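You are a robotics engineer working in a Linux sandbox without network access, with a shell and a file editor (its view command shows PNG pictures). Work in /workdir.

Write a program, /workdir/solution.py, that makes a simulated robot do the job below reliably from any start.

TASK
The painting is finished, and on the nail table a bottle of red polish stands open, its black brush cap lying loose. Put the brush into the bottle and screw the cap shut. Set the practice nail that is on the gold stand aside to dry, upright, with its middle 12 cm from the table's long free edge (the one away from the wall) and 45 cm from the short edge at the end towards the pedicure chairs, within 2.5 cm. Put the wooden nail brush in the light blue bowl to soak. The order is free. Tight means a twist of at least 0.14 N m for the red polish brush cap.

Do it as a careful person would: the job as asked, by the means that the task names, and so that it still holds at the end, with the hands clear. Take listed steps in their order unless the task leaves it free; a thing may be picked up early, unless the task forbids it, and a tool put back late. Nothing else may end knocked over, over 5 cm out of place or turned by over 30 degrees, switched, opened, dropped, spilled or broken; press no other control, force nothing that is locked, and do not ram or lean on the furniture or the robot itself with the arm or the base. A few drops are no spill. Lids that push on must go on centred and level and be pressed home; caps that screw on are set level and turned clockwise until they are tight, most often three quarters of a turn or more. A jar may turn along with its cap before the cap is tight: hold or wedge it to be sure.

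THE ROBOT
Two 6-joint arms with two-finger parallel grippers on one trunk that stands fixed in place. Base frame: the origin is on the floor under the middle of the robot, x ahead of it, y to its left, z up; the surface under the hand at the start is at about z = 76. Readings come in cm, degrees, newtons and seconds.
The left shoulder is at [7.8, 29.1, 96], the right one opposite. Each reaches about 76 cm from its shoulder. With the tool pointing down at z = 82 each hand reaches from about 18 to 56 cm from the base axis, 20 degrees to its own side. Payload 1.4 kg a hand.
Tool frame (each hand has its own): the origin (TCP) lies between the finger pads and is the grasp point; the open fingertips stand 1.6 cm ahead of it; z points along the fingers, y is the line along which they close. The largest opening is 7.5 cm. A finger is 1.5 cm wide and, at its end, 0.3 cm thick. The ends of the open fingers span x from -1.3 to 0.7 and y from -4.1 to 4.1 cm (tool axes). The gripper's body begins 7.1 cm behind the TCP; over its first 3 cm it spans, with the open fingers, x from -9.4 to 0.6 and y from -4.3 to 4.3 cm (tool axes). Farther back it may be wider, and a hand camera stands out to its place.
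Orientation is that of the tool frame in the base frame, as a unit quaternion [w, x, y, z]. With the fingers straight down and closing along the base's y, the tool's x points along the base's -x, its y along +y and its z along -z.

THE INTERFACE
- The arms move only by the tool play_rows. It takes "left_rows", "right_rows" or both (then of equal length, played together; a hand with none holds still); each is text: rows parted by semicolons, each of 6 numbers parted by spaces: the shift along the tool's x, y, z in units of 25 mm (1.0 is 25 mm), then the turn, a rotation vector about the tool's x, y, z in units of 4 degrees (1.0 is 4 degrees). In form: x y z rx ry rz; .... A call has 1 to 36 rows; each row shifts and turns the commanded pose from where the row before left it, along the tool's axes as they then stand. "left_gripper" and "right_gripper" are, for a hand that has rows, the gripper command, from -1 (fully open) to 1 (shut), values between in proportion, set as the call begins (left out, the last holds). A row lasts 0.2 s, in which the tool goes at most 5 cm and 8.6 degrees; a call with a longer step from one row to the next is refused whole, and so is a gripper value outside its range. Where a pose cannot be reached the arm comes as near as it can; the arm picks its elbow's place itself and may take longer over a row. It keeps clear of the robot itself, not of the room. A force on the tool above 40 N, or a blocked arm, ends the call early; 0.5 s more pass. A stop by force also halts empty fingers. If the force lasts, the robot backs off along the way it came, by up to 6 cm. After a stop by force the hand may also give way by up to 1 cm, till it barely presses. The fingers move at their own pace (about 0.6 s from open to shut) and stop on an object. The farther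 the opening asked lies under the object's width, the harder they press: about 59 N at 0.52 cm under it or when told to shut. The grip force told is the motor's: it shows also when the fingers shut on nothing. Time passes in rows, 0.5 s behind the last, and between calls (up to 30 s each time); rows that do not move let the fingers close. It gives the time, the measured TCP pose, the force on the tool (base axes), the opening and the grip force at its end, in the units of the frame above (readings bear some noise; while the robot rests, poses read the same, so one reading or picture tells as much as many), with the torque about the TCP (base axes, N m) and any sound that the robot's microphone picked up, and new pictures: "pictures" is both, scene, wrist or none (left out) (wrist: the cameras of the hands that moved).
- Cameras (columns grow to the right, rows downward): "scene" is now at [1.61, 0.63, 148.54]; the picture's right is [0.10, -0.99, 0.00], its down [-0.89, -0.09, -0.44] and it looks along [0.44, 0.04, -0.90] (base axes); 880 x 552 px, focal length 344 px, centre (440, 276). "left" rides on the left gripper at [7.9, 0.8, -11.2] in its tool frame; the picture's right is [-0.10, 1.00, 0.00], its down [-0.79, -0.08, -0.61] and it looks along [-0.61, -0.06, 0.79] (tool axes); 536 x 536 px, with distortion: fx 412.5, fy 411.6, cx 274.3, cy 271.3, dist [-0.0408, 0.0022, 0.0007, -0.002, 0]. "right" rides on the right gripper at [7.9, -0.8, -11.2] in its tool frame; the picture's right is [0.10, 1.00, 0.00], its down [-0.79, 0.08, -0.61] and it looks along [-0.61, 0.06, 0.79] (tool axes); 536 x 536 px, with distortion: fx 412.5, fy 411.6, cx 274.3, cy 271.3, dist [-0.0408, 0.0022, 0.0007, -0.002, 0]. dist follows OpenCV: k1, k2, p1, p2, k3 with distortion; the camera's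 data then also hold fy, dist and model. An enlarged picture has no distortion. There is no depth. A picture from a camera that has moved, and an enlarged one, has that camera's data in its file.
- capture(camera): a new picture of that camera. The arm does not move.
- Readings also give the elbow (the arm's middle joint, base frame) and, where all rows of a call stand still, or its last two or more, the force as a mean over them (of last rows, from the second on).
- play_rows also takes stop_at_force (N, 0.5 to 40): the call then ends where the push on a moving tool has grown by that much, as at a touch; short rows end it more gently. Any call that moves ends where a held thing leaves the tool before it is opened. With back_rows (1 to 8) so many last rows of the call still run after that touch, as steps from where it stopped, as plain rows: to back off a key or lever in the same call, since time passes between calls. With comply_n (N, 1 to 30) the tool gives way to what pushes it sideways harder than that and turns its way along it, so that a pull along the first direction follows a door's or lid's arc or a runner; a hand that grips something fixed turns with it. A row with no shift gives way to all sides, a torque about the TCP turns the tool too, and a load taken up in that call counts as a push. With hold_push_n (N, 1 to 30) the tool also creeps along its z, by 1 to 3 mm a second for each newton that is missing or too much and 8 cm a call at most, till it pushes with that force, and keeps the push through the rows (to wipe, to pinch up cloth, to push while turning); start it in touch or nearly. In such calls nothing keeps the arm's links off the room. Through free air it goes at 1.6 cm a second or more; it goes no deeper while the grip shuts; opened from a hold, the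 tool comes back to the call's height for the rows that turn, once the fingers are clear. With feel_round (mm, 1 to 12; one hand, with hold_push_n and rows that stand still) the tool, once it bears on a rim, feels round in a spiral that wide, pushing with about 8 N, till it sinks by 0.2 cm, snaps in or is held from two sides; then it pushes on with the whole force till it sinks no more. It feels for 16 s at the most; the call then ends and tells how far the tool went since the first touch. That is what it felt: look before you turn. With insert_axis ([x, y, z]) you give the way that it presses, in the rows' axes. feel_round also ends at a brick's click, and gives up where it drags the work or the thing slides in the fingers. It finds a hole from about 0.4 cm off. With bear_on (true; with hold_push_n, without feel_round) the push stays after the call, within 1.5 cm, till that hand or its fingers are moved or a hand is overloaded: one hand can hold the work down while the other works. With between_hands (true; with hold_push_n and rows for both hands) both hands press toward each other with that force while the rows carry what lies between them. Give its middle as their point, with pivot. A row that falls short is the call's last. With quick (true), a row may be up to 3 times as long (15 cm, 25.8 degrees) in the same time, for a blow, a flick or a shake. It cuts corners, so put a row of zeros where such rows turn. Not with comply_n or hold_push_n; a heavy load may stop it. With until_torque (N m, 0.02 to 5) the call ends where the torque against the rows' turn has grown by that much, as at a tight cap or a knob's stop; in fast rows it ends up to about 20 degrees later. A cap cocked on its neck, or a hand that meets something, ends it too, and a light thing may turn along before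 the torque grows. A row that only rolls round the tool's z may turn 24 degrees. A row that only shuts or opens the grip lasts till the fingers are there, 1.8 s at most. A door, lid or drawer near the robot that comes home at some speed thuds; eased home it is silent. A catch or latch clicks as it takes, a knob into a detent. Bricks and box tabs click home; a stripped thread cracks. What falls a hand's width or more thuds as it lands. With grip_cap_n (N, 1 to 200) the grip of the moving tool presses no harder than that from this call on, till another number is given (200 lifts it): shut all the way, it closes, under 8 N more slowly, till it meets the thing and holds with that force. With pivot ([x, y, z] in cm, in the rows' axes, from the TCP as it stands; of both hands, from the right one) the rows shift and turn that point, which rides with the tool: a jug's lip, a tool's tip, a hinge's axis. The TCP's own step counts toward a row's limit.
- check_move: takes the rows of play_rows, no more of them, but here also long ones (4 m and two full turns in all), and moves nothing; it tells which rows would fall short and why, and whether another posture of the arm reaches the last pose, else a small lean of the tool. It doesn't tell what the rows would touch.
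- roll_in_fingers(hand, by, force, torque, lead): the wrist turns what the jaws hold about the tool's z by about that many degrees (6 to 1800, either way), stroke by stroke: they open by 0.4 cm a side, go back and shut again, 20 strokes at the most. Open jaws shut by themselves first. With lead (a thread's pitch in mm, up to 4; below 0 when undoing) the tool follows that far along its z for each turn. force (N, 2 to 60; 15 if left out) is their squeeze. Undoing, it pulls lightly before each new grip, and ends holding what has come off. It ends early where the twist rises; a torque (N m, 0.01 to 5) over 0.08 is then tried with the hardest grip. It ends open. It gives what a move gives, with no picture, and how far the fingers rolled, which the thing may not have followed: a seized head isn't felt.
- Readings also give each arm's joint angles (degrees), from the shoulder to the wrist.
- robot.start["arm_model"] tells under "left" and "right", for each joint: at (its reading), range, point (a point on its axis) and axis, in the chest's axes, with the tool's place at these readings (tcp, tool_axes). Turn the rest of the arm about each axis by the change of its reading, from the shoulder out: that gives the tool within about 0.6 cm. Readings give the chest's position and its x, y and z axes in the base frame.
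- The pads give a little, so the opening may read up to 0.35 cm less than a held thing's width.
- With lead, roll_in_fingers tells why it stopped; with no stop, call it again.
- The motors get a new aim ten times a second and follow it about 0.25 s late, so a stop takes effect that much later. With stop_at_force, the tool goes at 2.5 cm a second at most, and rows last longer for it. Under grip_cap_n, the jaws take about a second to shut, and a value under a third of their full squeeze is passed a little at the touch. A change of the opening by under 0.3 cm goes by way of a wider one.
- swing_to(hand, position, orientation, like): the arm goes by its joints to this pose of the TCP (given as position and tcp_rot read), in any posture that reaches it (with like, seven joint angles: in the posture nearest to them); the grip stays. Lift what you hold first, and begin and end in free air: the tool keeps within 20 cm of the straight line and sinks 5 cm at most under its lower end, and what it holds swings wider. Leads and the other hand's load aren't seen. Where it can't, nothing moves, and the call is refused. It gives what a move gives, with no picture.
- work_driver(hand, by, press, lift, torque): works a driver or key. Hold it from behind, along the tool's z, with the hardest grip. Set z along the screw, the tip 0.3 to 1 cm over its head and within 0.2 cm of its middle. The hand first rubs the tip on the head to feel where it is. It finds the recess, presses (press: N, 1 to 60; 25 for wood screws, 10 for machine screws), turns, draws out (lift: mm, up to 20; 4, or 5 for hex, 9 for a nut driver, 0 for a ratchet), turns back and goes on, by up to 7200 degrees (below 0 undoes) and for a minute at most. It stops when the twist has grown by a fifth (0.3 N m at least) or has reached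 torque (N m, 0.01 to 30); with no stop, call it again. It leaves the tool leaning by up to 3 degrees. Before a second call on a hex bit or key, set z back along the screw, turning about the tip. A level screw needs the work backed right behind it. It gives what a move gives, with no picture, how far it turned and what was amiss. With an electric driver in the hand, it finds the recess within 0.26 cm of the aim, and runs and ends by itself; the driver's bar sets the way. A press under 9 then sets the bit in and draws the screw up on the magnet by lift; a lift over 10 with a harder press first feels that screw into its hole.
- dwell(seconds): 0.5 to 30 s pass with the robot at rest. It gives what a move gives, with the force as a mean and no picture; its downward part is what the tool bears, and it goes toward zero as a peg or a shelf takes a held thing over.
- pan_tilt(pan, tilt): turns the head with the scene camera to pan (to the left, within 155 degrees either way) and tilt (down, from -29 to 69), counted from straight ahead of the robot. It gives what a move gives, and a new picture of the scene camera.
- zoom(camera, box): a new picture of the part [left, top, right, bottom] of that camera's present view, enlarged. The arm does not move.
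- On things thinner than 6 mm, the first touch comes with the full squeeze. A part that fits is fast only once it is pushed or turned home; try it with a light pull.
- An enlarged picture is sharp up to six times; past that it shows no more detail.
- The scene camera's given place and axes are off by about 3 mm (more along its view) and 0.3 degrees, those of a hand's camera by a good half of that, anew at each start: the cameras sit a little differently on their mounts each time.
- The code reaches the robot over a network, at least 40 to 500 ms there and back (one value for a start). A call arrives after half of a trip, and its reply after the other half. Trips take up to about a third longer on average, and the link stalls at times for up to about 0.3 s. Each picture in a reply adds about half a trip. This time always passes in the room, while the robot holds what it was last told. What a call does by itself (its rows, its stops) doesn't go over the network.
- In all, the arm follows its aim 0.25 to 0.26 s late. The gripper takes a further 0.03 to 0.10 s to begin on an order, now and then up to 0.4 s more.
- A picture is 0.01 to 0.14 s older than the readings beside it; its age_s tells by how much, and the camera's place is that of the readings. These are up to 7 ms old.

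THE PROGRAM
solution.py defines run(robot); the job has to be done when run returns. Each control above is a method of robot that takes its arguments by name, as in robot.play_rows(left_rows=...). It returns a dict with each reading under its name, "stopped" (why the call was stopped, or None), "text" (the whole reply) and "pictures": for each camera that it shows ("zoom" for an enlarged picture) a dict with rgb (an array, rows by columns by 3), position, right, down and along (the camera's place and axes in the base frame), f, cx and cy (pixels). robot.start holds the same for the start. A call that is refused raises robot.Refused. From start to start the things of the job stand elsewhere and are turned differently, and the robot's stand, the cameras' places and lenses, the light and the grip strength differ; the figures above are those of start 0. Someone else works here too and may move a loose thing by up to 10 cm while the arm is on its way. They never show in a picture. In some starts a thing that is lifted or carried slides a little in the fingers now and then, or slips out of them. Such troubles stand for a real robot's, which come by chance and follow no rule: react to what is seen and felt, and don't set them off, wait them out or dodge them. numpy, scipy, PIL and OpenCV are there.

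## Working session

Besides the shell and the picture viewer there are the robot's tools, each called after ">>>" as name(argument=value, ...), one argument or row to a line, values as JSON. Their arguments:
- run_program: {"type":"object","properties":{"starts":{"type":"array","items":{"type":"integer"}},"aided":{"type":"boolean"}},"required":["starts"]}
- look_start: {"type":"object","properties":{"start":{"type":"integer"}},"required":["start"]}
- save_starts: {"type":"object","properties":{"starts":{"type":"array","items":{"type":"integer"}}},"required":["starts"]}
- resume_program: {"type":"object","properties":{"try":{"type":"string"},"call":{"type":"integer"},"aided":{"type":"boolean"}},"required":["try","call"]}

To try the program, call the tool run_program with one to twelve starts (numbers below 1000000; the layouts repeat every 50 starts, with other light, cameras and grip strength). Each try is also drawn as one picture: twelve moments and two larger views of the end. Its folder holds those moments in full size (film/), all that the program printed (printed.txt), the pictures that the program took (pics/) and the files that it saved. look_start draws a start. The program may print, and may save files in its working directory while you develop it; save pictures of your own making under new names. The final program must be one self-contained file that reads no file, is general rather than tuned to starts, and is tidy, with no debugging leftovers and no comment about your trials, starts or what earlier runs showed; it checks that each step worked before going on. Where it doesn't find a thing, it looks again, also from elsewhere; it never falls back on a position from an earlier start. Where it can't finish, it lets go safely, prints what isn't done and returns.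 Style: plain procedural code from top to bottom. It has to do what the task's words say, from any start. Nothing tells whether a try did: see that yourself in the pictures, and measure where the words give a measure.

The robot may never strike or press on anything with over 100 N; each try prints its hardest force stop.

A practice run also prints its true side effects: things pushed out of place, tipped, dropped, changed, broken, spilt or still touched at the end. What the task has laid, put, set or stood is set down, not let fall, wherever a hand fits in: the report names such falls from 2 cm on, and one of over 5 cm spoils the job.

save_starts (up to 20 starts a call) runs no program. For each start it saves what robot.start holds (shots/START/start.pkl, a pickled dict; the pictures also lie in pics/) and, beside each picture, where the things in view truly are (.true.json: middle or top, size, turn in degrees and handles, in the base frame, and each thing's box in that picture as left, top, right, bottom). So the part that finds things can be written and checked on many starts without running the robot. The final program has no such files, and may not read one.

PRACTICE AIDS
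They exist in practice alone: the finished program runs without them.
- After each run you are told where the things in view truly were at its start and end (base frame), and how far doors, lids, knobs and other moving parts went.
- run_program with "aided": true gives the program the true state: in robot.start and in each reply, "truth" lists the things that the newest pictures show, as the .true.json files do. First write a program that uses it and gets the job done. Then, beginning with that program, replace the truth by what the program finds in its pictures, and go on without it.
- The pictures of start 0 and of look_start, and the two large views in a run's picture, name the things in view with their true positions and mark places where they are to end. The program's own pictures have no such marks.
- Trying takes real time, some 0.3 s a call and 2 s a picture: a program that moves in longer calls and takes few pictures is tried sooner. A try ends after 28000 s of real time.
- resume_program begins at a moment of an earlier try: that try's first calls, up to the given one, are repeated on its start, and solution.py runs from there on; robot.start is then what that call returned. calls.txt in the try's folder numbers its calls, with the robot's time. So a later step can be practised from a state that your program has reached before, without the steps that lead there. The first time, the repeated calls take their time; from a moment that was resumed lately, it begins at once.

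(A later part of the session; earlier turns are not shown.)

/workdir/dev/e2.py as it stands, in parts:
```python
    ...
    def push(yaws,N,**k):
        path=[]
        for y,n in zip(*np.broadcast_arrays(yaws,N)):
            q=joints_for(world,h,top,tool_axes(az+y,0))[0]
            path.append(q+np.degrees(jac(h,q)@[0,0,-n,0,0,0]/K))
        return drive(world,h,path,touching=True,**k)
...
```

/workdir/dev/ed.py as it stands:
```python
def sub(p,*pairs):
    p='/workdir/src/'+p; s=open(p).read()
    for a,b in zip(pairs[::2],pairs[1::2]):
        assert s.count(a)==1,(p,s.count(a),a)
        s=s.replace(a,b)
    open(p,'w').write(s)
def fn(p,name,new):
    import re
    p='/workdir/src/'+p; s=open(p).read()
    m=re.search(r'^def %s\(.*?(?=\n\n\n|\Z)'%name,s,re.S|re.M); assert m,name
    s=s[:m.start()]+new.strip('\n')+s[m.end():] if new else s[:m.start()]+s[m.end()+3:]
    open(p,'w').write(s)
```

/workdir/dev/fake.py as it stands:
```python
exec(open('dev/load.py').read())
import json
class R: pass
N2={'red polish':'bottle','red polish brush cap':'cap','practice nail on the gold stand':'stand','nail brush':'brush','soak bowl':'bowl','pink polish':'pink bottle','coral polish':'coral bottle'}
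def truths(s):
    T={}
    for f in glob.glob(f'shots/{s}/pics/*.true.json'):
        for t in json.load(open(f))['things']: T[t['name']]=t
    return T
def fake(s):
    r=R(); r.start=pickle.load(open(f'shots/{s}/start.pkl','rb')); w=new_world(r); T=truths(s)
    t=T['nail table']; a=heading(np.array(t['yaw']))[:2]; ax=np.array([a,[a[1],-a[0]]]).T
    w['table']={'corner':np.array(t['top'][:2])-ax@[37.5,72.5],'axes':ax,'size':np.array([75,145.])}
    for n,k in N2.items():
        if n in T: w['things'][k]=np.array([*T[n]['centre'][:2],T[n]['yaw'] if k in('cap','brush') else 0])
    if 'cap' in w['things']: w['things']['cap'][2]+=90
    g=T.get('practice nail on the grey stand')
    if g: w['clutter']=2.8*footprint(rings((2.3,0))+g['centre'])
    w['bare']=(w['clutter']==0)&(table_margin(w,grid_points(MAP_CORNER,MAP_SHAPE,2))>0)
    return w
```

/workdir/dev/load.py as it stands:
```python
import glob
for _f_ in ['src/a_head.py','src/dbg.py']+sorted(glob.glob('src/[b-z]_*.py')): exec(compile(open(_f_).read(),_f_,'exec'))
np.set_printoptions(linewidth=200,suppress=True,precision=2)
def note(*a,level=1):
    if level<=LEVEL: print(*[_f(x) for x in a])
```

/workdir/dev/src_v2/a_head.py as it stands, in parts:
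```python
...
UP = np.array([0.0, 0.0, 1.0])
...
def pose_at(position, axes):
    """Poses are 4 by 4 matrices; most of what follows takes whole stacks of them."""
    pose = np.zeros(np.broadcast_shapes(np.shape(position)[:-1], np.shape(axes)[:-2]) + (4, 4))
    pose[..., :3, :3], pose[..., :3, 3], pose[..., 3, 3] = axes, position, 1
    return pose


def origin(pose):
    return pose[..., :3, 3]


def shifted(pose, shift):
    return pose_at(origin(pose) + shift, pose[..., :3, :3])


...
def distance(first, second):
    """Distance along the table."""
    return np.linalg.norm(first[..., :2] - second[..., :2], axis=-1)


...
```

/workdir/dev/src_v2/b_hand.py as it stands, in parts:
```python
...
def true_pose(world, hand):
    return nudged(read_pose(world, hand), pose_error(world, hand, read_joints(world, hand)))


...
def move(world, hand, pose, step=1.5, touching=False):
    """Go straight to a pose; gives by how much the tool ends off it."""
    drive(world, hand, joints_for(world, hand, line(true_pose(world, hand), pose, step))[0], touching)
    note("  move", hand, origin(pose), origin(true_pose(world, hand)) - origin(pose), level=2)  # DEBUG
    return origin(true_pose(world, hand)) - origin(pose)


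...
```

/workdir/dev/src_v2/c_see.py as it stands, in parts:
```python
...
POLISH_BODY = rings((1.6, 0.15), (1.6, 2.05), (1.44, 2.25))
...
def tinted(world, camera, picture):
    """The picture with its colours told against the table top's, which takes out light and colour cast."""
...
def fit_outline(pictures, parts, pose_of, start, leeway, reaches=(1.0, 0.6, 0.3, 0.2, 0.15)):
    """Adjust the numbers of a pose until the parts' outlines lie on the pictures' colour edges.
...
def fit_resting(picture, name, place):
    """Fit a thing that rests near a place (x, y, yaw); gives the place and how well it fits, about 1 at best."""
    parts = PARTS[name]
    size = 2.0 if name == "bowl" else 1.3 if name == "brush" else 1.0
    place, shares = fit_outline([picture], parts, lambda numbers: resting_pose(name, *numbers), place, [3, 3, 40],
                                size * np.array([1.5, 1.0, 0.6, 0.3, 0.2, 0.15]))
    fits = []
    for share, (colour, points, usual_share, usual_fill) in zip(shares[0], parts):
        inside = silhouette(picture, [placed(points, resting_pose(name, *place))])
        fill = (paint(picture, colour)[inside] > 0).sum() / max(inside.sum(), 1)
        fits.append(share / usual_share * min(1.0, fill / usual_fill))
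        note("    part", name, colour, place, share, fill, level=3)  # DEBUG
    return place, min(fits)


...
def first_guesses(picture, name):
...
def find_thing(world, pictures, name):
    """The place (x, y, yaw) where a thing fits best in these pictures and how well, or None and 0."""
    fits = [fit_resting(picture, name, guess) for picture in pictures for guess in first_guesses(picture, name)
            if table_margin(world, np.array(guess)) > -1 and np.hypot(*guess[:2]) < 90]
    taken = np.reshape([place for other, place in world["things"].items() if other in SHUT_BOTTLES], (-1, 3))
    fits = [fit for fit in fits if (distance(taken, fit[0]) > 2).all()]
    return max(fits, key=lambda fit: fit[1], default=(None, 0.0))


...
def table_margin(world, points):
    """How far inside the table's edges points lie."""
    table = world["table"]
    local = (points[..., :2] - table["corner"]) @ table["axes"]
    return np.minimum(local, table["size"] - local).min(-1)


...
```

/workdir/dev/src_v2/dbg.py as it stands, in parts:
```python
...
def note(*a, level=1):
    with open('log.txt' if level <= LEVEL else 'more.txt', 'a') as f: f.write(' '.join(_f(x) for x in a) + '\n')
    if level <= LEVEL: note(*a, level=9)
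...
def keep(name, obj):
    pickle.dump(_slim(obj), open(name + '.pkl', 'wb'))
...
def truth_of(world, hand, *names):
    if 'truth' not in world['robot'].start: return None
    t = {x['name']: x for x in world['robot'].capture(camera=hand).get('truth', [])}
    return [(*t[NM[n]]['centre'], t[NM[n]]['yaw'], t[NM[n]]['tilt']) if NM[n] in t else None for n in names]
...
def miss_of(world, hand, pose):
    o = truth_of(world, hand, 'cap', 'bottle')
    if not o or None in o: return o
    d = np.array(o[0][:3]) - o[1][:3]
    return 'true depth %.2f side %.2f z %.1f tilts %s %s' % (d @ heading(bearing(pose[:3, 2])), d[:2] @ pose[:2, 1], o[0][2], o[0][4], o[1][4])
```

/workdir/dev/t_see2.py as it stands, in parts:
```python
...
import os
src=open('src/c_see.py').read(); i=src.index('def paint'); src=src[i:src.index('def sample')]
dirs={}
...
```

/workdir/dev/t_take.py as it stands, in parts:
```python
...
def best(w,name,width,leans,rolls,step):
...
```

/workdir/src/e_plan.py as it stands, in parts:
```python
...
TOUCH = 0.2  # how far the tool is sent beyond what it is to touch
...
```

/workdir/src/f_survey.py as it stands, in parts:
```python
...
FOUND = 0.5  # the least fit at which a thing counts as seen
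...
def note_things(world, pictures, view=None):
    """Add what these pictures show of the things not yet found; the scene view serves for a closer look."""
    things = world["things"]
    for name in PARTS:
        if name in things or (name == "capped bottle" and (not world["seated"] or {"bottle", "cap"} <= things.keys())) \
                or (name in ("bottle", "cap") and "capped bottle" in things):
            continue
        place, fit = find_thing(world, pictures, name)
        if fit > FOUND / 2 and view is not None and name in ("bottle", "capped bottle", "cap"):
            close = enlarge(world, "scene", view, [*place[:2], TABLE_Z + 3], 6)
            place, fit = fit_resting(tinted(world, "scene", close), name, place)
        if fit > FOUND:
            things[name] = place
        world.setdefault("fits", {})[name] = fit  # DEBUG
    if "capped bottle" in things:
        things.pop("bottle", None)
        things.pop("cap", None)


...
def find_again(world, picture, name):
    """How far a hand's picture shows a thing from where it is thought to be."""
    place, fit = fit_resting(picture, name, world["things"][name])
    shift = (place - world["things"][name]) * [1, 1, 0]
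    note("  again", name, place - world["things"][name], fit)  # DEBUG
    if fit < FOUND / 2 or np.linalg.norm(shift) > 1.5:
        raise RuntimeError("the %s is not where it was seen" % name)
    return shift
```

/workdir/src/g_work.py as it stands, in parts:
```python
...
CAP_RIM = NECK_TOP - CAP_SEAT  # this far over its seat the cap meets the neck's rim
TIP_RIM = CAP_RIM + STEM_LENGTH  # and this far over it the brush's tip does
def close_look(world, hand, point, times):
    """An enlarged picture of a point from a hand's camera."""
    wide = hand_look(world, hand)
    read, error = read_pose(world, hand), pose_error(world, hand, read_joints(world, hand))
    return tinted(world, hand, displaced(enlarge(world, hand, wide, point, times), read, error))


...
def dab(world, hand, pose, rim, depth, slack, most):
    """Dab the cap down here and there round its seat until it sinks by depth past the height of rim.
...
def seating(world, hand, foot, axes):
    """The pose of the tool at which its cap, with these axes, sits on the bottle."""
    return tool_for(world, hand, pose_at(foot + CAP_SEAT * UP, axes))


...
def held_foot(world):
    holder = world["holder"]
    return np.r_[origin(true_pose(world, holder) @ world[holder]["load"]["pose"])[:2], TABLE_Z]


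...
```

```bash
cd /workdir; cat src/g_work.py src/z_run.py
```

```text
# ---------------------------------------------------------------- taking and setting down

LOW = 2.0  # a load is carried at this height where nothing is in its way
EMPTY = 0.6  # fingers that shut farther than this hold nothing


def pick_up(world, hand, name, source, grasp):
    hold, pose = HOLDS[name], source @ grasp
    travel(world, hand, pose, HIGH)
    set_fingers(world, hand, hold["opening"])
    watch(world, hand)
    move(world, hand, raised(pose, 4.5))
    shift = find_again(world, watch(world, hand), name)
    pose, source = shifted(pose, shift), shifted(source, shift)
    settle(world, hand, raised(pose, 4), 0.4)
    settle(world, hand, raised(pose, 1.2), 0.25)
    if np.linalg.norm(move(world, hand, raised(pose, -TOUCH), 0.5, touching=True)) > 0.9:
        raise RuntimeError("the fingers do not get down round the " + name)
    del world["things"][name]
    width = set_fingers(world, hand, 0, hold["squeeze"])
    note(" grip", name, width, origin(true_pose(world, hand)) - origin(pose))  # DEBUG
    if not hold["widths"][0] < width < hold["widths"][1]:
        set_fingers(world, hand, hold["opening"])
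        raise RuntimeError("the fingers have not got hold of the " + name)
    world[hand]["load"] = {"name": name, "pose": np.linalg.inv(grasp), "source": source, "sliding": False, "tries": 0}


def check_load(world, hand):
    name = world[hand]["load"]["name"]
    if opening(world, hand) < EMPTY:
        raise RuntimeError("the %s has slipped out of the fingers" % name)


def tool_for(world, hand, target):
    """The pose of the tool that gives its load the target pose."""
    return target @ np.linalg.inv(world[hand]["load"]["pose"])


def release(world, hand):
    name = world[hand]["load"]["name"]
    set_fingers(world, hand, min(HOLDS[name]["opening"], LEAVING))
    world[hand]["load"] = None
    move(world, hand, raised(true_pose(world, hand), 5), 1.0)


def set_down(world, hand, target, floor=LOW, beyond=TOUCH):
    pose = tool_for(world, hand, target)
    travel(world, hand, pose, floor)
    check_load(world, hand)
    watch(world, hand)
    settle(world, hand, raised(pose, 1.5), 0.3)
    move(world, hand, raised(pose, -beyond), 0.4, touching=True)
    note(" down", origin(true_pose(world, hand)) - origin(raised(pose, -beyond)))  # DEBUG
    release(world, hand)


def ease_aside(world, name, hand, source, grasp, step):
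    """Slide a thing a little way along the table; only the open bottle may be moved more than once."""
    pick_up(world, hand, name, source, grasp)
    world[hand]["load"]["sliding"] = True
    world["eased"] |= {name} - {"bottle"}
    goal = shifted(true_pose(world, hand), step - TOUCH * UP)
    miss = move(world, hand, goal, 0.3, touching=True)
    move(world, hand, shifted(goal, -miss * [1, 1, 0]), 0.3, touching=True)
    note(" eased", name, miss, origin(true_pose(world, hand)) - origin(goal), truth_of(world, hand, name if name in NM else "bottle"))  # DEBUG
    release(world, hand)


def carry(world, name, targets, into=None):
    """Take a thing a stage on its way; gives hand and target if it is now held for the last one."""
    room = plan_room(world, name)
    if room:
        ease_aside(world, *room)
        return None, None
    hand, source, grasp, target, final = plan_carry(world, name, targets, into)
    pick_up(world, hand, name, source, grasp)
    if final:
        return hand, target
    set_down(world, hand, target)
    return None, None


def put_away(world, hand):
    """Set a hand's load down on a place that is seen to be free, or back where it came from."""
    load = world[hand]["load"]
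    name, before, clutter = load["name"], world["things"], world["clutter"]
    travel(world, hand, true_pose(world, hand), LOW)
    world["things"] = {}
    view = look_over(world)
    world["things"].pop(name, None)
    draw_map(world, [view])
    here = origin(true_pose(world, hand))
    spots = free_spots(world, free_space(world), here, here, 6, 40)[0]
    world["things"], world["clutter"] = {**before, **world["things"]}, clutter
    space = free_space(world)
    stops = np.concatenate([[load["source"]], *[spun(resting_pose(name, *spot[:2]), TURNS) for spot in spots]])
    costs = pose_costs(world, hand, tool_for(world, hand, stops), LEAVING, space)
    costs[0] = 0 if clearance(space, placed(skin_points(name), stops[0])) > 0.3 and costs[0] < 20 else 50
    set_down(world, hand, stops[(costs + 0.1 * distance(origin(stops), here)).argmin()])


def let_go(world):
    """After a setback, free both hands of what they still hold.

    What has slipped from a low hand is on the table already, even if the fingers have caught it again."""
    if world["holder"]:
        part_hands(world)
    for hand in SIDE:
        load = world[hand]["load"]
        if load:
            slipped = "left the tool" in (world["reply"]["stopped"] or "")
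            take_reply(world, hand, world["robot"].dwell(seconds=1))
            height = origin(true_pose(world, hand) @ load["pose"])[2] - origin(load["source"])[2]
            load["tries"] += 1
            if opening(world, hand) < EMPTY and not load["sliding"]:
                world[hand]["load"] = None
            elif load["sliding"] or (slipped and height < LOW + 1.5) or load["tries"] > 3:
                release(world, hand)
            else:
                put_away(world, hand)


# ---------------------------------------------------------------- putting the cap on

CAP_RIM = NECK_TOP - CAP_SEAT  # this far over its seat the cap meets the neck's rim
TIP_RIM = CAP_RIM + STEM_LENGTH  # and this far over it the brush's tip does


def close_look(world, hand, point, times):
    """An enlarged picture of a point from a hand's camera."""
    wide = hand_look(world, hand)
    read, error = read_pose(world, hand), pose_error(world, hand, read_joints(world, hand))
    return tinted(world, hand, displaced(enlarge(world, hand, wide, point, times), read, error))


def measure_cap(world, hand):
    """Find how the cap lies in the fingers."""
    tool, held = true_pose(world, hand), world[hand]["load"]["pose"]
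    picture = close_look(world, hand, origin(tool @ held), 1.8)
    tool = true_pose(world, hand)

    def pose_of(numbers):
        return tool @ nudged(np.eye(4), numbers) @ held

    numbers, _ = fit_outline([picture], PARTS["cap"], pose_of, np.zeros(6), [0.5, 0.3, 0.5, 2, 8, 2],
                             (1.0, 0.6, 0.3, 0.2, 0.12, 0.08, 0.06))
    note(" in hand", numbers, _[0], "tilt", np.degrees(np.arccos(pose_of(numbers)[2, 2])), truth_of(world, hand, "cap"))  # DEBUG
    keep("cap%d" % world["reply"]["time_s"], (picture, tool, held, truth_of(world, hand, "cap")))  # DEBUG
    world[hand]["load"]["pose"] = nudged(np.eye(4), numbers) @ held


def sight_bottle(world, hand, foot):
    """Where a hand's camera, looking from the side, sees the middle of the bottle's foot, and whether it does."""
    picture = close_look(world, hand, foot + 1.5 * UP, 2.8)
    found, shares = fit_outline([picture], [("reddish", POLISH_BODY)], lambda point: pose_at(point, np.eye(3)), foot,
                                [0.3, 0.3, 0.3], (0.8, 0.5, 0.3, 0.2, 0.12, 0.08))
    note(" sight", found - foot, shares[0], origin(true_pose(world, hand)) - found)  # DEBUG
    keep("sight%d" % world["reply"]["time_s"], (picture, true_pose(world, hand), world[hand]["load"], foot, truth_of(world, hand, "cap", "bottle")))  # DEBUG
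    seen = shares[0, 0] > 0.25 and np.linalg.norm(found - foot) < 1.2
    return foot + seen * (found - foot) * [1, 1, 0.6], seen  # the glass blurs the polish's top and bottom


def dab(world, hand, pose, rim, depth, slack, most):
    """Dab the cap down here and there round its seat until it sinks by depth past the height of rim.

    Gives the place where it did, or None. The camera tells sideways places better than near and far."""
    offsets = grid_points([-0.75, -0.75], (61, 61), 40).reshape(-1, 3) * [1, 1, 0]
    sideways = offsets @ pose[:3, 1]
    chance = np.exp(-(offsets ** 2).sum(1) / (2 * (0.12 + slack) ** 2) - sideways ** 2 / (2 * 0.15 ** 2))
    bias, felt = np.zeros(3), rim

    def go(offset, height):
        move(world, hand, shifted(pose, offset - bias + height * UP), 0.2, touching=True)
        return origin(true_pose(world, hand)) - origin(pose)

    for count in range(most):
        offset = offsets[ndimage.gaussian_filter(chance.reshape(61, 61), 25 * slack).argmax()]
        go(offset, felt + 0.8)
        above = go(offset, felt + 0.3)
        error = above - offset - (felt + 0.3) * UP
        bias[2] += np.clip(error[2], -0.15, 0.15)
        below = go(offset, felt - 0.35)
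        if below[2] < felt - 0.1 or count == 0:
            below = go(offset, felt - 0.8)
        if 0.28 < felt - below[2] < depth:
            below = go(offset, felt - depth - 0.6)
        note("  dab", count, offset[:2], above, below, miss_of(world, hand, pose), level=1 if below[2] < felt - 0.28 or count == 0 else 2)  # DEBUG
        if below[2] < felt - depth:
            return below * [1, 1, 0]
        if below[2] > rim + 0.6:
            break
        felt, bias = (felt + below[2]) / 2, bias + 0.5 * error * [1, 1, 0]
        chance *= 1 - 0.8 * np.exp(-(distance(offsets, above) / slack) ** 4)
    return None


def seating(world, hand, foot, axes):
    """The pose of the tool at which its cap, with these axes, sits on the bottle."""
    return tool_for(world, hand, pose_at(foot + CAP_SEAT * UP, axes))


def line_up(world, hand, foot, axes):
    """Bring the cap before the bottle, sight both, and lift the brush over the neck; gives the bottle's foot."""
    pose = seating(world, hand, foot, axes)
    outlooks = shifted(pose, (TIP_RIM - 1) * UP - np.outer([5, 3.5, 2.5], heading(bearing(pose[:3, 2]))))
    free = np.isfinite(pose_costs(world, hand, outlooks, 2.2, free_space(world)))
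    outlook = outlooks[free.argmax()] if free.any() else raised(pose, TIP_RIM + 1)
    travel(world, hand, outlook, LOW)
    check_load(world, hand)
    watch(world, hand)
    move(world, hand, outlook)
    measure_cap(world, hand)
    foot = sight_bottle(world, hand, foot)[0]
    travel(world, hand, raised(seating(world, hand, foot, axes), TIP_RIM + 1.2), NECK_TOP + 1.2)
    check_places(world, scene_look(world))
    return foot


def lower_cap(world, hand, foot, axes, by_sight):
    """Feel the brush into the neck, then the cap onto it; tells whether it sits there."""
    def look():
        found, seen = sight_bottle(world, hand, foot)
        off = distance(origin(seating(world, hand, found, axes)), origin(true_pose(world, hand)))
        return found, off < 0.75 and (seen or not by_sight)

    offset = dab(world, hand, seating(world, hand, foot, axes), TIP_RIM, 0.7, 0.2, 12)
    if offset is None:
        return False
    for most in (5, 10, 30):
        miss = move(world, hand, shifted(seating(world, hand, foot, axes), offset / 2 + 1.6 * UP), 0.25, touching=True)
        foot, in_line = look()
        if miss[2] > 0.9 or not in_line:
            return False
        if dab(world, hand, seating(world, hand, foot, axes), CAP_RIM, 0.28, 0.1, most) is not None:
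            return look()[1]
    return False


def put_cap_on(world, hand, seat):
    travel(world, hand, true_pose(world, hand), LOW)
    check_load(world, hand)
    measure_cap(world, hand)
    foot, axes = origin(seat) - CAP_SEAT * UP, seat[:3, :3]
    for by_sight in (True, True, False):
        foot = line_up(world, hand, foot, axes)
        height = true_pose(world, hand)[2, 3]
        if lower_cap(world, hand, foot, axes, by_sight):
            world.update(seated=True, turned=0, tight=False)
            return release(world, hand)
        pose = true_pose(world, hand)
        move(world, hand, raised(pose, height - pose[2, 3]), 0.5, touching=True)
    raise RuntimeError("the cap does not go down on the bottle")


# ---------------------------------------------------------------- screwing it shut

YAWS = np.arange(0.0, 360, 10)
THREAD, EARLY = 360, 240  # degrees from seated to shut: the usual, and too few
FIRM = 0.55  # N m: well over the twist that counts as tight, as the joints' friction blurs the reading


def tip_grip(foot, yaws, lean, height, back=0.0):
    """The pose with the fingertips round the bottle's axis at this height, or drawn back from there."""
    axes = tool_axes(yaws, lean)
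    return pose_at(foot + height * UP - (0.8 + back) * axes[..., 2], axes)


def holding(foot, yaws):
    return tip_grip(foot, yaws, -41, 2.3)


def turning(foot, yaws, back=0.0):
    """With the same yaw, the turning hand comes from the side opposite the holding one."""
    return tip_grip(foot, yaws, 65, 6.6, back)


def plan_screwing(world):
    """The best place for the bottle, the hand that holds it, that hand's yaw, and a stroke's first and last."""
    space = free_space(world, "capped bottle")
    here = np.r_[world["things"]["capped bottle"][:2], TABLE_Z]
    feet = np.vstack([here, free_spots(world, space, here, here, 4.5, 150)[0]])[:, None]
    trouble = 5.0 * (distance(feet, here) > 0) + 0.05 * distance(feet, here)
    plans = []
    for holder, turner in OTHER.items():
        hold = pose_costs(world, holder, holding(feet, YAWS), HOLDS["capped bottle"]["opening"], space)
        twist = np.maximum(*[pose_costs(world, turner, turning(feet, YAWS, back), 3.6, space) for back in (0, 5)])
        for first, last in ((3, -3), (3, -1), (2, -2), (1, -3)):
            steps = np.arange(first, last - 1, -1)
            costs = trouble + hold + np.max([np.roll(twist, -step, 1) for step in steps], 0) + 12 / (first - last)
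            spot, yaw = np.unravel_index(costs.argmin(), costs.shape)
            plans.append((costs.min(), feet[spot, 0], holder, *(YAWS[yaw] + [0, 10 * first, 10 * last])))
    cost, *plan = min(plans, key=lambda found: found[0])
    note("screwing", cost, *plan)  # DEBUG
    if np.isinf(cost):
        raise RuntimeError("there is no place where both hands get at the bottle")
    return plan


def twist_between(world, holder):
    """The twist that the hands bear against each other."""
    return (world["reply"][OTHER[holder] + "_ft_torque"][2] - world["reply"][holder + "_ft_torque"][2]) / 2


def leave_cap(world, hand):
    """Take the strain off the joints, then open the fingers."""
    if opening(world, hand) < 3:
        play(world, hand, [read_joints(world, hand) + world[hand]["sag"]] * 2)
        set_fingers(world, hand, 3.6)


def stroke(world, foot, first, last):
    """Grip the cap anew and turn it from one yaw to the other; tells whether the twist rose on the way."""
    holder, turner = world["holder"], OTHER[world["holder"]]
    leave_cap(world, turner)
    settle(world, turner, turning(foot, first), 0.2)
    if not 1.4 < set_fingers(world, turner, 0) < 2.5:
        raise RuntimeError("the fingers have not got hold of the cap")
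    slack = max(twist_between(world, holder), 0)
    step = np.sign(last - first) * (10 if world["turned"] + first - last < THREAD - 30 else 2.5)
    state(world, turner, "grip %.2f" % slack, turning(foot, first)); world["tw"] = [slack]; world.setdefault("rel0", world["rel"][0])  # DEBUG
    for yaw in np.arange(first, last, step):
        poses = turning(foot - TOUCH * UP, yaw + step * np.arange(1, 4) / 3)
        drive(world, turner, joints_for(world, turner, poses)[0], touching=True)
        world["turned"] -= step
        world["tw"].append(twist_between(world, holder)); world["tw"][-1] > FIRM and state(world, turner, "tw %.2f" % world["tw"][-1], turning(foot, yaw))  # DEBUG
        if twist_between(world, holder) - slack > FIRM:
            note(" firm", world["turned"], np.array(world["tw"]), world["rel0"], world["rel"][0])  # DEBUG
            return True
    note(" stroke", world["turned"], np.array(world["tw"]), level=2)  # DEBUG
    return False


def held_foot(world):
    holder = world["holder"]
    return np.r_[origin(true_pose(world, holder) @ world[holder]["load"]["pose"])[:2], TABLE_Z]


def part_hands(world):
    """Take the turning hand off the cap, then the holding one off the bottle."""
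    holder, turner = world["holder"], OTHER[world["holder"]]
    if distance(origin(true_pose(world, turner)), held_foot(world)) < 3.5:
        leave_cap(world, turner)
        pose = true_pose(world, turner)
        move(world, turner, shifted(pose, -5 * pose[:3, 2]), 1.0)
    set_fingers(world, holder, HOLDS["capped bottle"]["opening"])
    world["holder"] = None
    release(world, holder)


def screw_cap(world, foot, holder, yaw, first, last):
    """Hold the bottle on the table with one hand, and turn the cap with the other until it is tight."""
    turner = OTHER[holder]
    pick_up(world, holder, "capped bottle", pose_at(foot, np.eye(3)), holding(np.zeros(3), yaw))
    world["holder"] = holder
    ready = turning(held_foot(world), first, 5)
    travel(world, turner, ready, HIGH)
    set_fingers(world, turner, 3.6)
    watch(world, turner)
    settle(world, turner, ready, 0.4)
    mismatch = sight_bottle(world, turner, held_foot(world))[0] - held_foot(world)
    for least in (EARLY, 0):
        while not stroke(world, held_foot(world) + mismatch, first, last):
            if world["turned"] > 3 * THREAD:
                world["turned"] = 0
                raise RuntimeError("the cap does not get tight")
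        if world["turned"] >= least:
            break
        while world["turned"] > -30:  # it binds early, as a cocked cap does: back it off and start the thread anew
            stroke(world, held_foot(world) + mismatch, last, first)
        world["turned"] = 0
    print("The cap is tight after %d degrees, at %.2f N m." % (world["turned"], twist_between(world, holder)))
    world["tight"] = True
    part_hands(world)


def polish_shut(world):
    return world["tight"] and "capped bottle" in world["things"] and world["home"] is None


def shift_bottle(world, place):
    hand, target = carry(world, "capped bottle", spun(resting_pose("bottle", *place[:2]), TURNS))
    if hand:
        set_down(world, hand, target)
    return hand is not None


def shut_polish(world):
    """Do the next stage: cap on, bottle to where both hands get at it, cap tight, bottle back."""
    place = world["things"].get("capped bottle")
    if place is None:
        need(world, "bottle", "cap")
        seats = spun(raised(resting_pose("bottle", *world["things"]["bottle"]), CAP_SEAT), TURNS)
        hand, seat = carry(world, "cap", seats, "bottle")
        if hand:
            put_cap_on(world, hand, seat)
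    elif world["tight"]:
        if shift_bottle(world, world["home"]):
            world["home"] = None
    else:
        foot, *grips = plan_screwing(world)
        if distance(foot, place) == 0:
            screw_cap(world, foot, *grips)
        else:
            if world["home"] is None:
                world["home"] = place
            shift_bottle(world, foot)


# ---------------------------------------------------------------- the nail brush and the practice nail

def need(world, *names):
    for name in names:
        if name not in world["things"]:
            raise RuntimeError("the %s is not found" % name)


def brush_soaks(world):
    things = world["things"]
    return {"brush", "bowl"} <= things.keys() and distance(things["brush"], things["bowl"]) < 3.5


def soak_brush(world):
    need(world, "brush", "bowl")
    hand, target = carry(world, "brush", spun(raised(resting_pose("bowl", *world["things"]["bowl"]), 1.7), TURNS))
    if hand:
        set_down(world, hand, target, 7.5, 0.4)


def nail_dries(world):
    return "stand" in world["things"] and distance(world["things"]["stand"], drying_place(world)) < 1


def dry_nail(world):
    need(world, "stand")
    place, bottle = drying_place(world), world["things"].get("capped bottle")
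    if bottle is not None and distance(bottle, place) < 4.5:
        for spot in free_spots(world, free_space(world), bottle, bottle, 6, 1)[0]:
            shift_bottle(world, spot)
        return
    hand, target = carry(world, "stand", spun(resting_pose("stand", *place), TURNS))
    if hand:
        set_down(world, hand, target)


# ---------------------------------------------------------------- the whole job

MOST_STAGES, MOST_SETBACKS = 40, 7  # in all, and in one job
JOBS = {
    "screwing the red polish shut": (polish_shut, shut_polish),
    "putting the nail brush in the bowl": (brush_soaks, soak_brush),
    "setting the practice nail aside": (nail_dries, dry_nail),
}


def new_world(robot):
    world = {"robot": robot, "reply": robot.start, "spots": np.zeros((0, 5)), "tints": {}, "table": None,
             "things": {}, "clutter": np.zeros(MAP_SHAPE), "eased": set(),
             "holder": None, "seated": False, "turned": 0, "tight": False, "home": None}
    for hand in SIDE:
        joints = read_joints(world, hand)
        count = error_basis(hand, joints).shape[1]
        world[hand] = {"aim": joints, "drag": np.zeros(6), "sag": np.zeros(6), "stick": JOINT_STICK,
                       "faults": np.zeros(count), "doubt": np.eye(count), "load": None, "stopped": False,
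                       "mishaps": []}
    return world


def run(robot):
    world = new_world(robot)
    setbacks = dict.fromkeys([*JOBS, "looking round"], 0)
    undone = list(JOBS)
    for stage in itertools.count():
        job = "looking round"
        if setbacks[job] > MOST_SETBACKS:
            break
        try:
            let_go(world)
            if world["table"] is None:
                find_table(world)
            survey(world)
            for hand in SIDE:
                if not world[hand]["faults"].any():
                    look_from_hand(world, hand)
            save_world(world)  # DEBUG
            undone = [name for name, (done, _) in JOBS.items() if not done(world)]
            job = min(undone, key=lambda name: setbacks[name] // 2, default=None)
            if job is None or setbacks[job] > MOST_SETBACKS or stage >= MOST_STAGES:
                break
            JOBS[job][1](world)
        except (RuntimeError, ValueError, robot.Refused) as setback:
            note("SETBACK", world["reply"]["time_s"], setback)  # DEBUG
            print("Setback in %s: %s." % (job, setback))
            setbacks[job] += 1
            for hand in SIDE:
                world[hand]["mishaps"].append(true_pose(world, hand))
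    note("END", truth_of(world, "scene", "bottle", "cap"))  # DEBUG
    print("Not done: %s." % "; ".join(undone) if undone else "All three jobs are done.")
```

```bash
cd /workdir; for f in dev/t_sight.py dev/sights.py dev/t_dab.py dev/e_capon.py dev/ed.py dev/sm.sh dev/lg.sh; do echo "== $f"; cat $f; done; ls runs | tail -8; ls runs/043* | head -20
```

```text
== dev/t_sight.py
exec(open('dev/load.py').read())
import sys
ims=[]; res=[]
for f in sys.argv[1:]:
    picture,tool,held,foot,truth=pickle.load(open(f,'rb'))
    if foot.ndim==2: foot=origin(foot)-CAP_SEAT*UP
    if isinstance(held,dict): held=held['pose']
    picture['colours']=picture['colours'].astype(np.float32)
    found, shares = fit_outline([picture], [("reddish", POLISH_BODY)], lambda point: pose_at(point, np.eye(3)), foot,[0.3, 0.3, 0.3], (0.8, 0.5, 0.3, 0.2, 0.12, 0.08))
    A=np.array([heading(bearing(tool[:3,2])),heading(bearing(tool[:3,2])+90),UP])
    if held is not None and truth and None not in truth:
        t=placed(np.array([[0,0,.2]]),tool@held)[0]-(np.array(truth[0][:3])-[*truth[1][:2],76])
        print(f[5:],'prior',A@(foot-t),'fit',A@(found-t),shares[0]); res.append([A@(foot-t),A@(found-t)])
    else: print(f[5:],A@(found-foot),shares[0])
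    im=picture['rgb'][...,::-1].copy()
    m=(paint(picture,'reddish')>0); im[m^ndimage.binary_erosion(m)]=(255,255,0)
    h=cv2.convexHull(np.round((project(picture,POLISH_BODY+found))*16).astype(np.int32))
    cv2.polylines(im,[h],True,(0,255,0),1,cv2.LINE_AA,4)
    c=project(picture,found+1.4*UP); r=2.4*picture['f']/np.linalg.norm(found-picture['position'])
    ims.append(cv2.resize(cv2.getRectSubPix(im,(int(2*r),int(2*r)),tuple(c)),(300,300),interpolation=cv2.INTER_AREA)[::-1,::-1])
if res: print('mean',np.mean(res,0).ravel(),'sd',np.std(res,0).ravel())
n=min(len(ims),5)
while len(ims)%n: ims.append(0*ims[0])
cv2.imwrite('pics/a.png',np.vstack([np.hstack(ims[i:i+n]) for i in range(0,len(ims),n)]))
== dev/sights.py
exec(open('dev/t_find.py').read())
import sys, os
LEVEL=0
def load_all():
    S=[]
    for f in sorted(glob.glob('runs/0[3-9][0-9]*/sight*.pkl')):
        try: picture,tool,held,foot,truth=pickle.load(open(f,'rb'))
        except Exception: continue
        if not isinstance(held,dict) or held['name']!='cap' or not truth or None in truth or foot.ndim==2: continue
        picture['colours']=picture['colours'].astype(np.float32)
        t=placed(np.array([[0,0,.2]]),tool@held['pose'])[0]-(np.array(truth[0][:3])-[*truth[1][:2],76])
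        S.append(dict(name=f[5:-4],picture=picture,tool=tool,held=held['pose'],foot=foot,true=t,tilts=(truth[0][4],truth[1][4])))
    return S
def axes_of(s): return np.array([heading(bearing(s['tool'][:3,2])),heading(bearing(s['tool'][:3,2])+90),UP])
def show(items,out='pics/a.png',n=6,size=220):
    ims=[]
    for s,pose in items:
        picture=s['picture']; im=picture['rgb'][...,::-1].copy()
        m=(paint(picture,'reddish')>0); im[m^ndimage.binary_erosion(m)]=(255,255,0)
        h=cv2.convexHull(np.round((project(picture,placed(POLISH_BODY,pose)))*16).astype(np.int32))
        cv2.polylines(im,[h],True,(0,255,0),2,cv2.LINE_AA,4)
        im=cv2.resize(im,(size,size),interpolation=cv2.INTER_AREA)[::-1,::-1].copy(); cv2.putText(im,s['name'].replace('start','').replace('sight',''),(2,12),0,0.4,(255,0,0),1); ims.append(im)
    while len(ims)%n: ims.append(0*ims[0])
    cv2.imwrite(out,np.vstack([np.hstack(ims[i:i+n]) for i in range(0,len(ims),n)]))
== dev/t_dab.py
exec(open('dev/sights.py').read())
import re
E={0:[],1:[]}; ok={0:[],1:[]}; no={0:[],1:[]}
for d in sorted(sum([glob.glob('runs/%s*'%a) for a in sys.argv[2:]],[])):
    fs=sorted(glob.glob(d+'/sight*.pkl'),key=lambda f:int(re.findall(r'(\d+)\.pkl',f)[0]))
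    if not fs: continue
    tool=pickle.load(open(fs[0],'rb'))[1]
    A=np.array([heading(bearing(tool[:3,2]))[:2],tool[:2,1]])
    V=[np.array([float(x) for x in re.findall(r'-?\d+\.?\d*',l)]) for l in open(d+'/more.txt') if l.startswith('  dab')]
    V=np.array([v for v in V if len(v)==14])
    if not len(V): continue
    for k,T in ((0,V[V[:,5]>3]),(1,V[V[:,5]<3])):
        ins=T[:,8]<(3.15,0.28)[k]; ok[k]+=list(np.hypot(*T[ins,9:11].T)); no[k]+=list(np.hypot(*T[~ins,9:11].T))
        if len(T)>int(sys.argv[1]):
            print(d,k,len(T)); 
            for v in T[:int(os.environ.get('N',8))]: print('   %d off %s ab %s %.2f be %s %.2f true %s z %.1f tilt %d %d'%(v[0],_f(A@v[1:3]),_f(A@v[3:5]),v[5],_f(A@v[6:8]),v[8],_f(v[9:11]),v[11],v[12],v[13]))
        T=T[~ins]
        if len(T)>2: E[k].append([*(T[:,9:11]-T[:,3:5]@A.T).std(0),*(T[:,9:11]-T[:,6:8]@A.T).std(0),*(T[:,9:11]-T[:,6:8]@A.T).mean(0),*((T[:,6:8]-T[:,3:5])@A.T).mean(0)])
for k in E: print(k,len(E[k]),np.mean(E[k],0),'in',len(ok[k]),np.percentile(ok[k],[50,90]),'miss',len(no[k]),np.percentile(no[k],[5,25,50,75,100]))
== dev/e_capon.py


def plan_screwing(world):
    note("END", truth_of(world, "scene", "bottle", "cap"))
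    raise SystemExit
_run = run
def run(robot):
    global MOST_SETBACKS
    MOST_SETBACKS = 1
    for k in list(JOBS)[1:]: del JOBS[k]
    try: _run(robot)
    except SystemExit: print('cap on')
== dev/ed.py
def sub(p,*pairs):
    p='/workdir/src/'+p; s=open(p).read()
    for a,b in zip(pairs[::2],pairs[1::2]):
        assert s.count(a)==1,(p,s.count(a),a)
        s=s.replace(a,b)
    open(p,'w').write(s)
def fn(p,name,new):
    import re
    p='/workdir/src/'+p; s=open(p).read()
    m=re.search(r'^def %s\(.*?(?=\n\n\n|\Z)'%name,s,re.S|re.M); assert m,name
    s=s[:m.start()]+new.strip('\n')+s[m.end():] if new else s[:m.start()]+s[m.end()+3:]
    open(p,'w').write(s)
== dev/sm.sh
#!/bin/bash
cd /workdir; for d in runs/$1*; do echo "== ${d#runs/} dabs $(grep -c '  dab' $d/more.txt) sights $(grep -c ' sight' $d/more.txt) stages $(grep -c '^survey' $d/more.txt) free twist max $(grep '^ stroke' $d/more.txt | awk '$2<325' | sed 's/.*\[//; s/\]//' | tr ' ' '\n' | sort -g | tail -1)"; grep -E "SETBACK|firm|room|${2:-XXX}" $d/log.txt | cut -c1-150; done
== dev/lg.sh
#!/bin/bash
# lg.sh RUN [grep -v pattern] [width]
cd /workdir; for d in runs/$1*; do echo "== $d"; grep -Ev "^look|${2:-^XXX}" $d/log.txt | sed 's/; the commanded pose is now the measured one//; s/(the readings are from after the stop)//' | cut -c1-${3:-170} | awk '!s[$0]++' | head -${4:-60}; done
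040_start146
040_start196
040_start246
040_start296
040_start46
040_start96
042_start46
043_start46
calls.txt
film
film.png
pics
printed.txt
solution.py
```

```bash
cd /workdir; cat dev/sim.py; cat dev/t_find.py; ls shots | head -60
```

```text
import os; os.environ['OMP_NUM_THREADS']=os.environ['OPENBLAS_NUM_THREADS']='1'
exec(open('dev/fake.py').read())
import sys, copy, multiprocessing as mp
cv2.setNumThreads(1)
LEVEL=int(os.environ.get('V',0))
O,bases,L=pickle.load(open('dev/layout.pkl','rb'))
RAD={'bottle':1.8,'stand':1.9,'bowl':7,'pink bottle':1.8,'coral bottle':1.8}
def discs(n,p):
    if n=='brush': return [(p[:2]+k*heading(p[2])[:2],2.0) for k in (-3,-1,1,3)]
    if n=='cap': return [(p[:2]+k*heading(p[2])[:2],r) for k,r in ((-2.6,1),(-1,1.1),(1.5,.3),(3,.3))]
    return [(p[:2],RAD.get(n,1.8))]
def gap(n,p,things,fixed):
    return min(np.linalg.norm(a-b)-r-s for a,r in discs(n,p) for b,s in fixed+[d for m,q in things.items() if m!=n for d in discs(m,q)])
FIX=[(p,max(sz[:2])/2) for n,(p,sz,y,z) in O.items() if 'stand' in n]+[(np.array([9.5,y]),3) for y in range(20,36,3)]
def layout(seed):
    g=np.random.default_rng(seed)
    cap=[[-20.2,-2.4,90]]*8+[[-20.9,0.5,g.uniform(-180,180)],[-19.6,-3.3,106]]
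    T={'pink bottle':np.array([-5.5,7.5,0]),'coral bottle':np.array([.5,.5,0]),'cap':np.array(cap[g.integers(10)],float)}
    for k in ('soak bowl','red polish','practice nail on the gold stand','nail brush'):
        while True:
            p=np.r_[L[k][g.integers(len(L[k]))]+g.normal(0,2,2),g.uniform(-180,180)*(k=='nail brush')]
            if gap(N2[k],p,{m:q for m,q in T.items() if m!='cap'},FIX)>1.5 and gap(N2[k],p,{'cap':T['cap']},[])>0 and p[0]>-33 and p[0]<4: T[N2[k]]=p; break
    b=bases[g.integers(len(bases))]
    if seed>=1000:
        n=['bowl','bottle','stand','pink bottle'][seed//1000-1]
        for _ in range(20000):
            if n=='pink bottle': T['cap'][:2]=T[n][:2]+g.normal(0,4,2)
            else:
                T['cap'][:2]=[-20.3,g.uniform(-3.5,1)]; T[n][:2]=L[NM[n]][g.integers(49)]+g.normal(0,2.5,2)
            T['cap'][2]=g.uniform(-180,180) if seed%2 else g.uniform(80,120)
            if 0<gap('cap',T['cap'],{n:T[n]},[])<0.5 and gap(n,T[n],T,FIX)>0 and gap('cap',T['cap'],T,FIX)>0: break
    return g,T,b
def make(T,b):
    r=R(); r.start=pickle.load(open('shots/0/start.pkl','rb')); w=new_world(r)
    M=np.linalg.inv(pose_at([b[0],b[1],0],turn(b[2]*UP)))
    to=lambda p: np.r_[placed(np.array([[p[0],p[1],0]]),M)[0,:2],p[2]-b[2]]
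    a=M[:2,0]; ax=np.array([a,[a[1],-a[0]]]).T
    w['table']={'corner':M[:2,3]-ax@[37.5,72.5],'axes':ax,'size':np.array([75,145.])}
    for n,(p,sz,yaw,z) in O.items():
        if n.startswith(('pink polish','coral polish')): continue
        pts=rings((2.3,0)) if 'stand' in n else np.array([[i*(sz[0]/2+.4),j*(sz[1]/2+.4),0] for i,j in((1,1),(1,-1),(-1,-1),(-1,1))])
        w['clutter']=np.maximum(w['clutter'],np.clip(z+sz[2]/2-76,2.8,11)*footprint(placed(pts,M@pose_at([*p,0],turn(yaw*UP)))))
    w['bare']=(w['clutter']==0)&(table_margin(w,grid_points(MAP_CORNER,MAP_SHAPE,2))>0)&~footprint(placed(np.array([[-11,37,0],[14,37,0],[14,70,0],[-11,70,0.]]),M))
    w['things']={n:to(p)*[1,1,n in('cap','brush')] for n,p in T.items()}; w['M']=M; w['log']=[]
    w['fix']=[(to([*p,0])[:2],r) for p,r in FIX]
    return w
def place_of(name,pose): return np.r_[origin(pose)[:2],bearing(-pose[:3,2]) if name=='cap' else bearing(pose[:3,0])*(name=='brush')]
def pick_up(world,hand,name,source,grasp):
    if world.get('move') and world['move'][0]==name:
        n=world.pop('move')[1]; g=world['g']
        for _ in range(50):
            p=world['things'][n]+g.uniform(4,10)*heading(np.array(g.uniform(0,360)))
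            if gap(n,p,world['things'],world['fix'])>1 and table_margin(world,p)>5 and min(distance(p,shoulder(h)) for h in SIDE)<68: world['things'][n]=p; raise RuntimeError('moved '+n)
    del world['things'][name]; world[hand]['load']={'name':name,'pose':np.linalg.inv(grasp)}
def set_down(world,hand,target,*a):
    n=world[hand]['load']['name']; world[hand]['load']=None; world['things'][n]=place_of(n,target); world['log'].append(hand[0]+':'+n)
def ease_aside(world,name,hand,source,grasp,step): world['things'][name]=world['things'][name]+step; world['eased']|={name}-{'bottle'}; world['log'].append(hand[0]+':~'+name)
def put_cap_on(world,hand,seat):
    world[hand]['load']=None; world['things']['capped bottle']=world['things'].pop('bottle'); world['log'].append(hand[0]+':ON')
def screw_cap(world,*a): world['tight']=True; world['log'].append('SCREW')
def play_out(w):
    first={n:p.copy() for n,p in w['things'].items()}; stuck={}
    for stage in range(25):
        undone=[n for n,(done,_) in JOBS.items() if not done(w)]
        job=next((n for n in undone if n not in stuck),None)
        if job is None: break
        try: JOBS[job][1](w); stuck={}
        except RuntimeError as e:
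            w['log'].append('!'+str(e).replace('neither hand can get at the ','no '))
            if not str(e).startswith('moved'): stuck[job]=1
    return bool(undone),w['log']
def one(seed):
    g,T,b=layout(seed); w=make(T,b); w['g']=g
    if max(min(distance(p,shoulder(h)) for h in SIDE) for n,p in w['things'].items() if n in('bottle','stand','brush','cap'))>67 or not 20<min(distance(w['things']['bowl'],shoulder(h)) for h in SIDE)<62: return None
    w['move']=[None,('cap','cap'),('cap','bottle'),('brush','brush'),('stand','stand'),None][g.integers(6)]
    return (seed,*play_out(w))
if __name__=='__main__':
    seeds=range(*map(int,sys.argv[1].split('-'))) if '-' in sys.argv[1] else list(map(int,sys.argv[1:]))
    with mp.Pool(int(os.environ.get('P',2))) as p: res=[r for r in p.imap(one,seeds) if r]
    pickle.dump(res,open('/tmp/sim.pkl','wb'))
    for s,bad,log in res:
        if bad or len(log)>10 or len(res)<20: print(s,'FAIL' if bad else 'ok',' '.join(log)[:170])
    print(len(res),'failed',sum(r[1] for r in res),'mean stages',np.mean([len(r[2]) for r in res]))
exec(open('dev/load.py').read())
import sys,json
def pic(f):
    j=json.load(open(f[:-4]+'.json')); p={k:(np.array(v,float) if isinstance(v,list) else v) for k,v in j.items()}; p['rgb']=cv2.imread(f)[...,::-1].copy(); return p
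0
1
10
11
12
13
14
15
16
17
18
19
2
20
21
22
23
24
25
26
27
28
29
3
30
31
32
33
34
35
36
37
38
39
4
40
41
42
43
44
45
46
47
48
49
5
6
7
8
9
```

```bash
cd /workdir; cat > /tmp/ed1.py <<'EOF'
exec(open('/workdir/dev/ed.py').read())
sub('c_see.py',
'''    """Fit a thing that rests near a place (x, y, yaw); gives the place and how well it fits, about 1 at best."""''',
'''    """Fit a thing that rests near a place (x, y, yaw); gives the place and each part's fit, about 1 at best."""''',
'    return place, min(fits)\n','    return place, fits\n',
'''    """The place (x, y, yaw) where a thing fits best in these pictures and how well, or None and 0."""
    fits = [fit_resting(picture, name, guess) for picture in pictures for guess in first_guesses(picture, name)
            if table_margin(world, np.array(guess)) > -1 and np.hypot(*guess[:2]) < 90]''',
'''    """The place (x, y, yaw) where a thing fits best in these pictures, or None, and how well its parts fit there."""
    finds = [fit_resting(picture, name, guess) for picture in pictures for guess in first_guesses(picture, name)
             if table_margin(world, np.array(guess)) > -1 and np.hypot(*guess[:2]) < 90]''',
'''    fits = [fit for fit in fits if (distance(taken, fit[0]) > 2).all()]
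    return max(fits, key=lambda fit: fit[1], default=(None, 0.0))''',
'''    finds = [(place, fits) for place, fits in finds if (distance(taken, place) > 2).all()]
    return max(finds, key=lambda found: min(found[1]) + np.mean(found[1]), default=(None, [0.0]))''')
sub('f_survey.py',
'''        place, fit = find_thing(world, pictures, name)
        if fit > FOUND / 2 and view is not None and name in ("bottle", "capped bottle", "cap"):''',
'''        place, fits = find_thing(world, pictures, name)
        if max(fits) > FOUND / 2 and view is not None and name in ("bottle", "capped bottle", "cap"):''',
'''            place, fit = fit_resting(tinted(world, "scene", close), name, place)
        if fit > FOUND:''','''            place, fits = fit_resting(tinted(world, "scene", close), name, place)
        if min(fits) > FOUND:''',
'[name] = fit  # DEBUG','[name] = np.array(fits)  # DEBUG',
'    place, fit = fit_resting(picture, name, world["things"][name])','    place, fits = fit_resting(picture, name, world["things"][name])',
'world["things"][name], fit)  # DEBUG','world["things"][name], np.array(fits))  # DEBUG',
'    if fit < FOUND / 2 or','    if min(fits) < FOUND / 2 or')
fn('g_work.py','sight_bottle','''
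def sight_bottle(world, hand, foot):
    """Where a hand's camera, looking from the side, sees the middle of the bottle's foot.

    It tells near and far only roughly, so in these it corrects the expected place only if that is well off."""
    picture = close_look(world, hand, foot + 1.5 * UP, 2.8)
    keep("sight%d" % world["reply"]["time_s"], (picture, true_pose(world, hand), world[hand]["load"], foot, truth_of(world, hand, "cap", "bottle")))  # DEBUG

    def fit(start, leeway, reaches):
        found, shares = fit_outline([picture], [("reddish", POLISH_BODY)], lambda point: pose_at(point, np.eye(3)),
                                    start, leeway, reaches)
        return found - start, shares[0, 0]

    shift, share = fit(foot, [3, 3, 0.18], (1.2, 0.8, 0.8, 0.5, 0.5, 0.3, 0.2))
    note(" rough", shift, share)  # DEBUG
    if share > 0.4 and np.linalg.norm(shift) > 1.1:
        foot = foot + shift * [1, 1, 0]
    shift, share = fit(foot, [0.3, 0.3, 0.3], (0.8, 0.5, 0.3, 0.2, 0.12, 0.08))
    note(" sight", shift, share, origin(true_pose(world, hand)) - foot - shift)  # DEBUG
    if share > 0.25 and np.linalg.norm(shift) < 1.2:
        foot = foot + shift * [1, 1, 0.6]  # the glass blurs the polish's top and bottom
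    return foot
''')
fn('g_work.py','lower_cap','''
def lower_cap(world, hand, foot, axes):
    """Feel the brush into the neck, then the cap onto it; tells whether it sits there and bears a push."""
    def in_line(seen_foot):
        return distance(origin(seating(world, hand, seen_foot, axes)), origin(true_pose(world, hand))) < 0.8

    offset = dab(world, hand, seating(world, hand, foot, axes), TIP_RIM, 0.7, 0.2, 12)
    if offset is None:
        return False
    for most in (5, 10, 30):
        miss = move(world, hand, shifted(seating(world, hand, foot, axes), offset / 2 + 1.4 * UP), 0.25, touching=True)
        note(" entered", miss)  # DEBUG
        foot = sight_bottle(world, hand, foot)
        if miss[2] > 0.85 or not in_line(foot):
            return False
        seat = seating(world, hand, foot, axes)
        sunk = dab(world, hand, seat, CAP_RIM, 0.28, 0.1, most)
        if sunk is not None:
            held_up = move(world, hand, shifted(seat, sunk - 0.9 * UP), 0.2, touching=True)[2]
            note(" pushed", held_up, miss_of(world, hand, seat))  # DEBUG
            move(world, hand, shifted(seat, sunk + (held_up - 0.9 - TOUCH) * UP), 0.2, touching=True)
            return held_up > 0.4 and in_line(sight_bottle(world, hand, foot))
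    return False
''')
sub('g_work.py','    foot = sight_bottle(world, hand, foot)[0]\n','    foot = sight_bottle(world, hand, foot)\n',
'    for by_sight in (True, True, False):','    for _ in range(3):',
'if lower_cap(world, hand, foot, axes, by_sight):','if lower_cap(world, hand, foot, axes):',
'sight_bottle(world, turner, held_foot(world))[0]','sight_bottle(world, turner, held_foot(world))',
'''        error = above - offset - (felt + 0.3) * UP
        bias[2] += np.clip(error[2], -0.15, 0.15)
''','''        bias[2] += np.clip(above[2] - felt - 0.3, -0.15, 0.15)
''',
'''        felt, bias = (felt + below[2]) / 2, bias + 0.5 * error * [1, 1, 0]
        chance *= 1 - 0.8 * np.exp(-(distance(offsets, above) / slack) ** 4)''',
'''        met = (above + below) / 2
        felt, bias = (felt + below[2]) / 2, bias + 0.5 * (met - offset) * [1, 1, 0]
        chance *= 1 - 0.8 * np.exp(-(distance(offsets, met) / slack) ** 4)''')
EOF
python3 /tmp/ed1.py && dev/mk.sh dev/e_capon.py; grep -n "  dab" runs/039_start46/printed.txt | head; grep -E "  dab|sight" runs/040_start46/more.txt | head -40
```

```text
 sight [-0.01 0.25 -0.09] [0.75] [-5.33 1.58 8.55]
  dab 0 [0. 0.] [-0.06 0.11 3.87] [-0.01 -0.03 3.04] true depth 0.41 side 0.04 z 83.7 tilts 3 0
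 sight [-0.06 -0.03 -0.04] [0.69] [-0.77 0.17 7.3]
  dab 0 [0. 0.] [-0.05 0.06 0.91] [0.01 -0.03 -0.05] true depth 0.09 side 0.03 z 80.6 tilts 3 3
 sight [-0.03 -0.01 0.02] [0.67] [-0.72 0.16 5.76]
```

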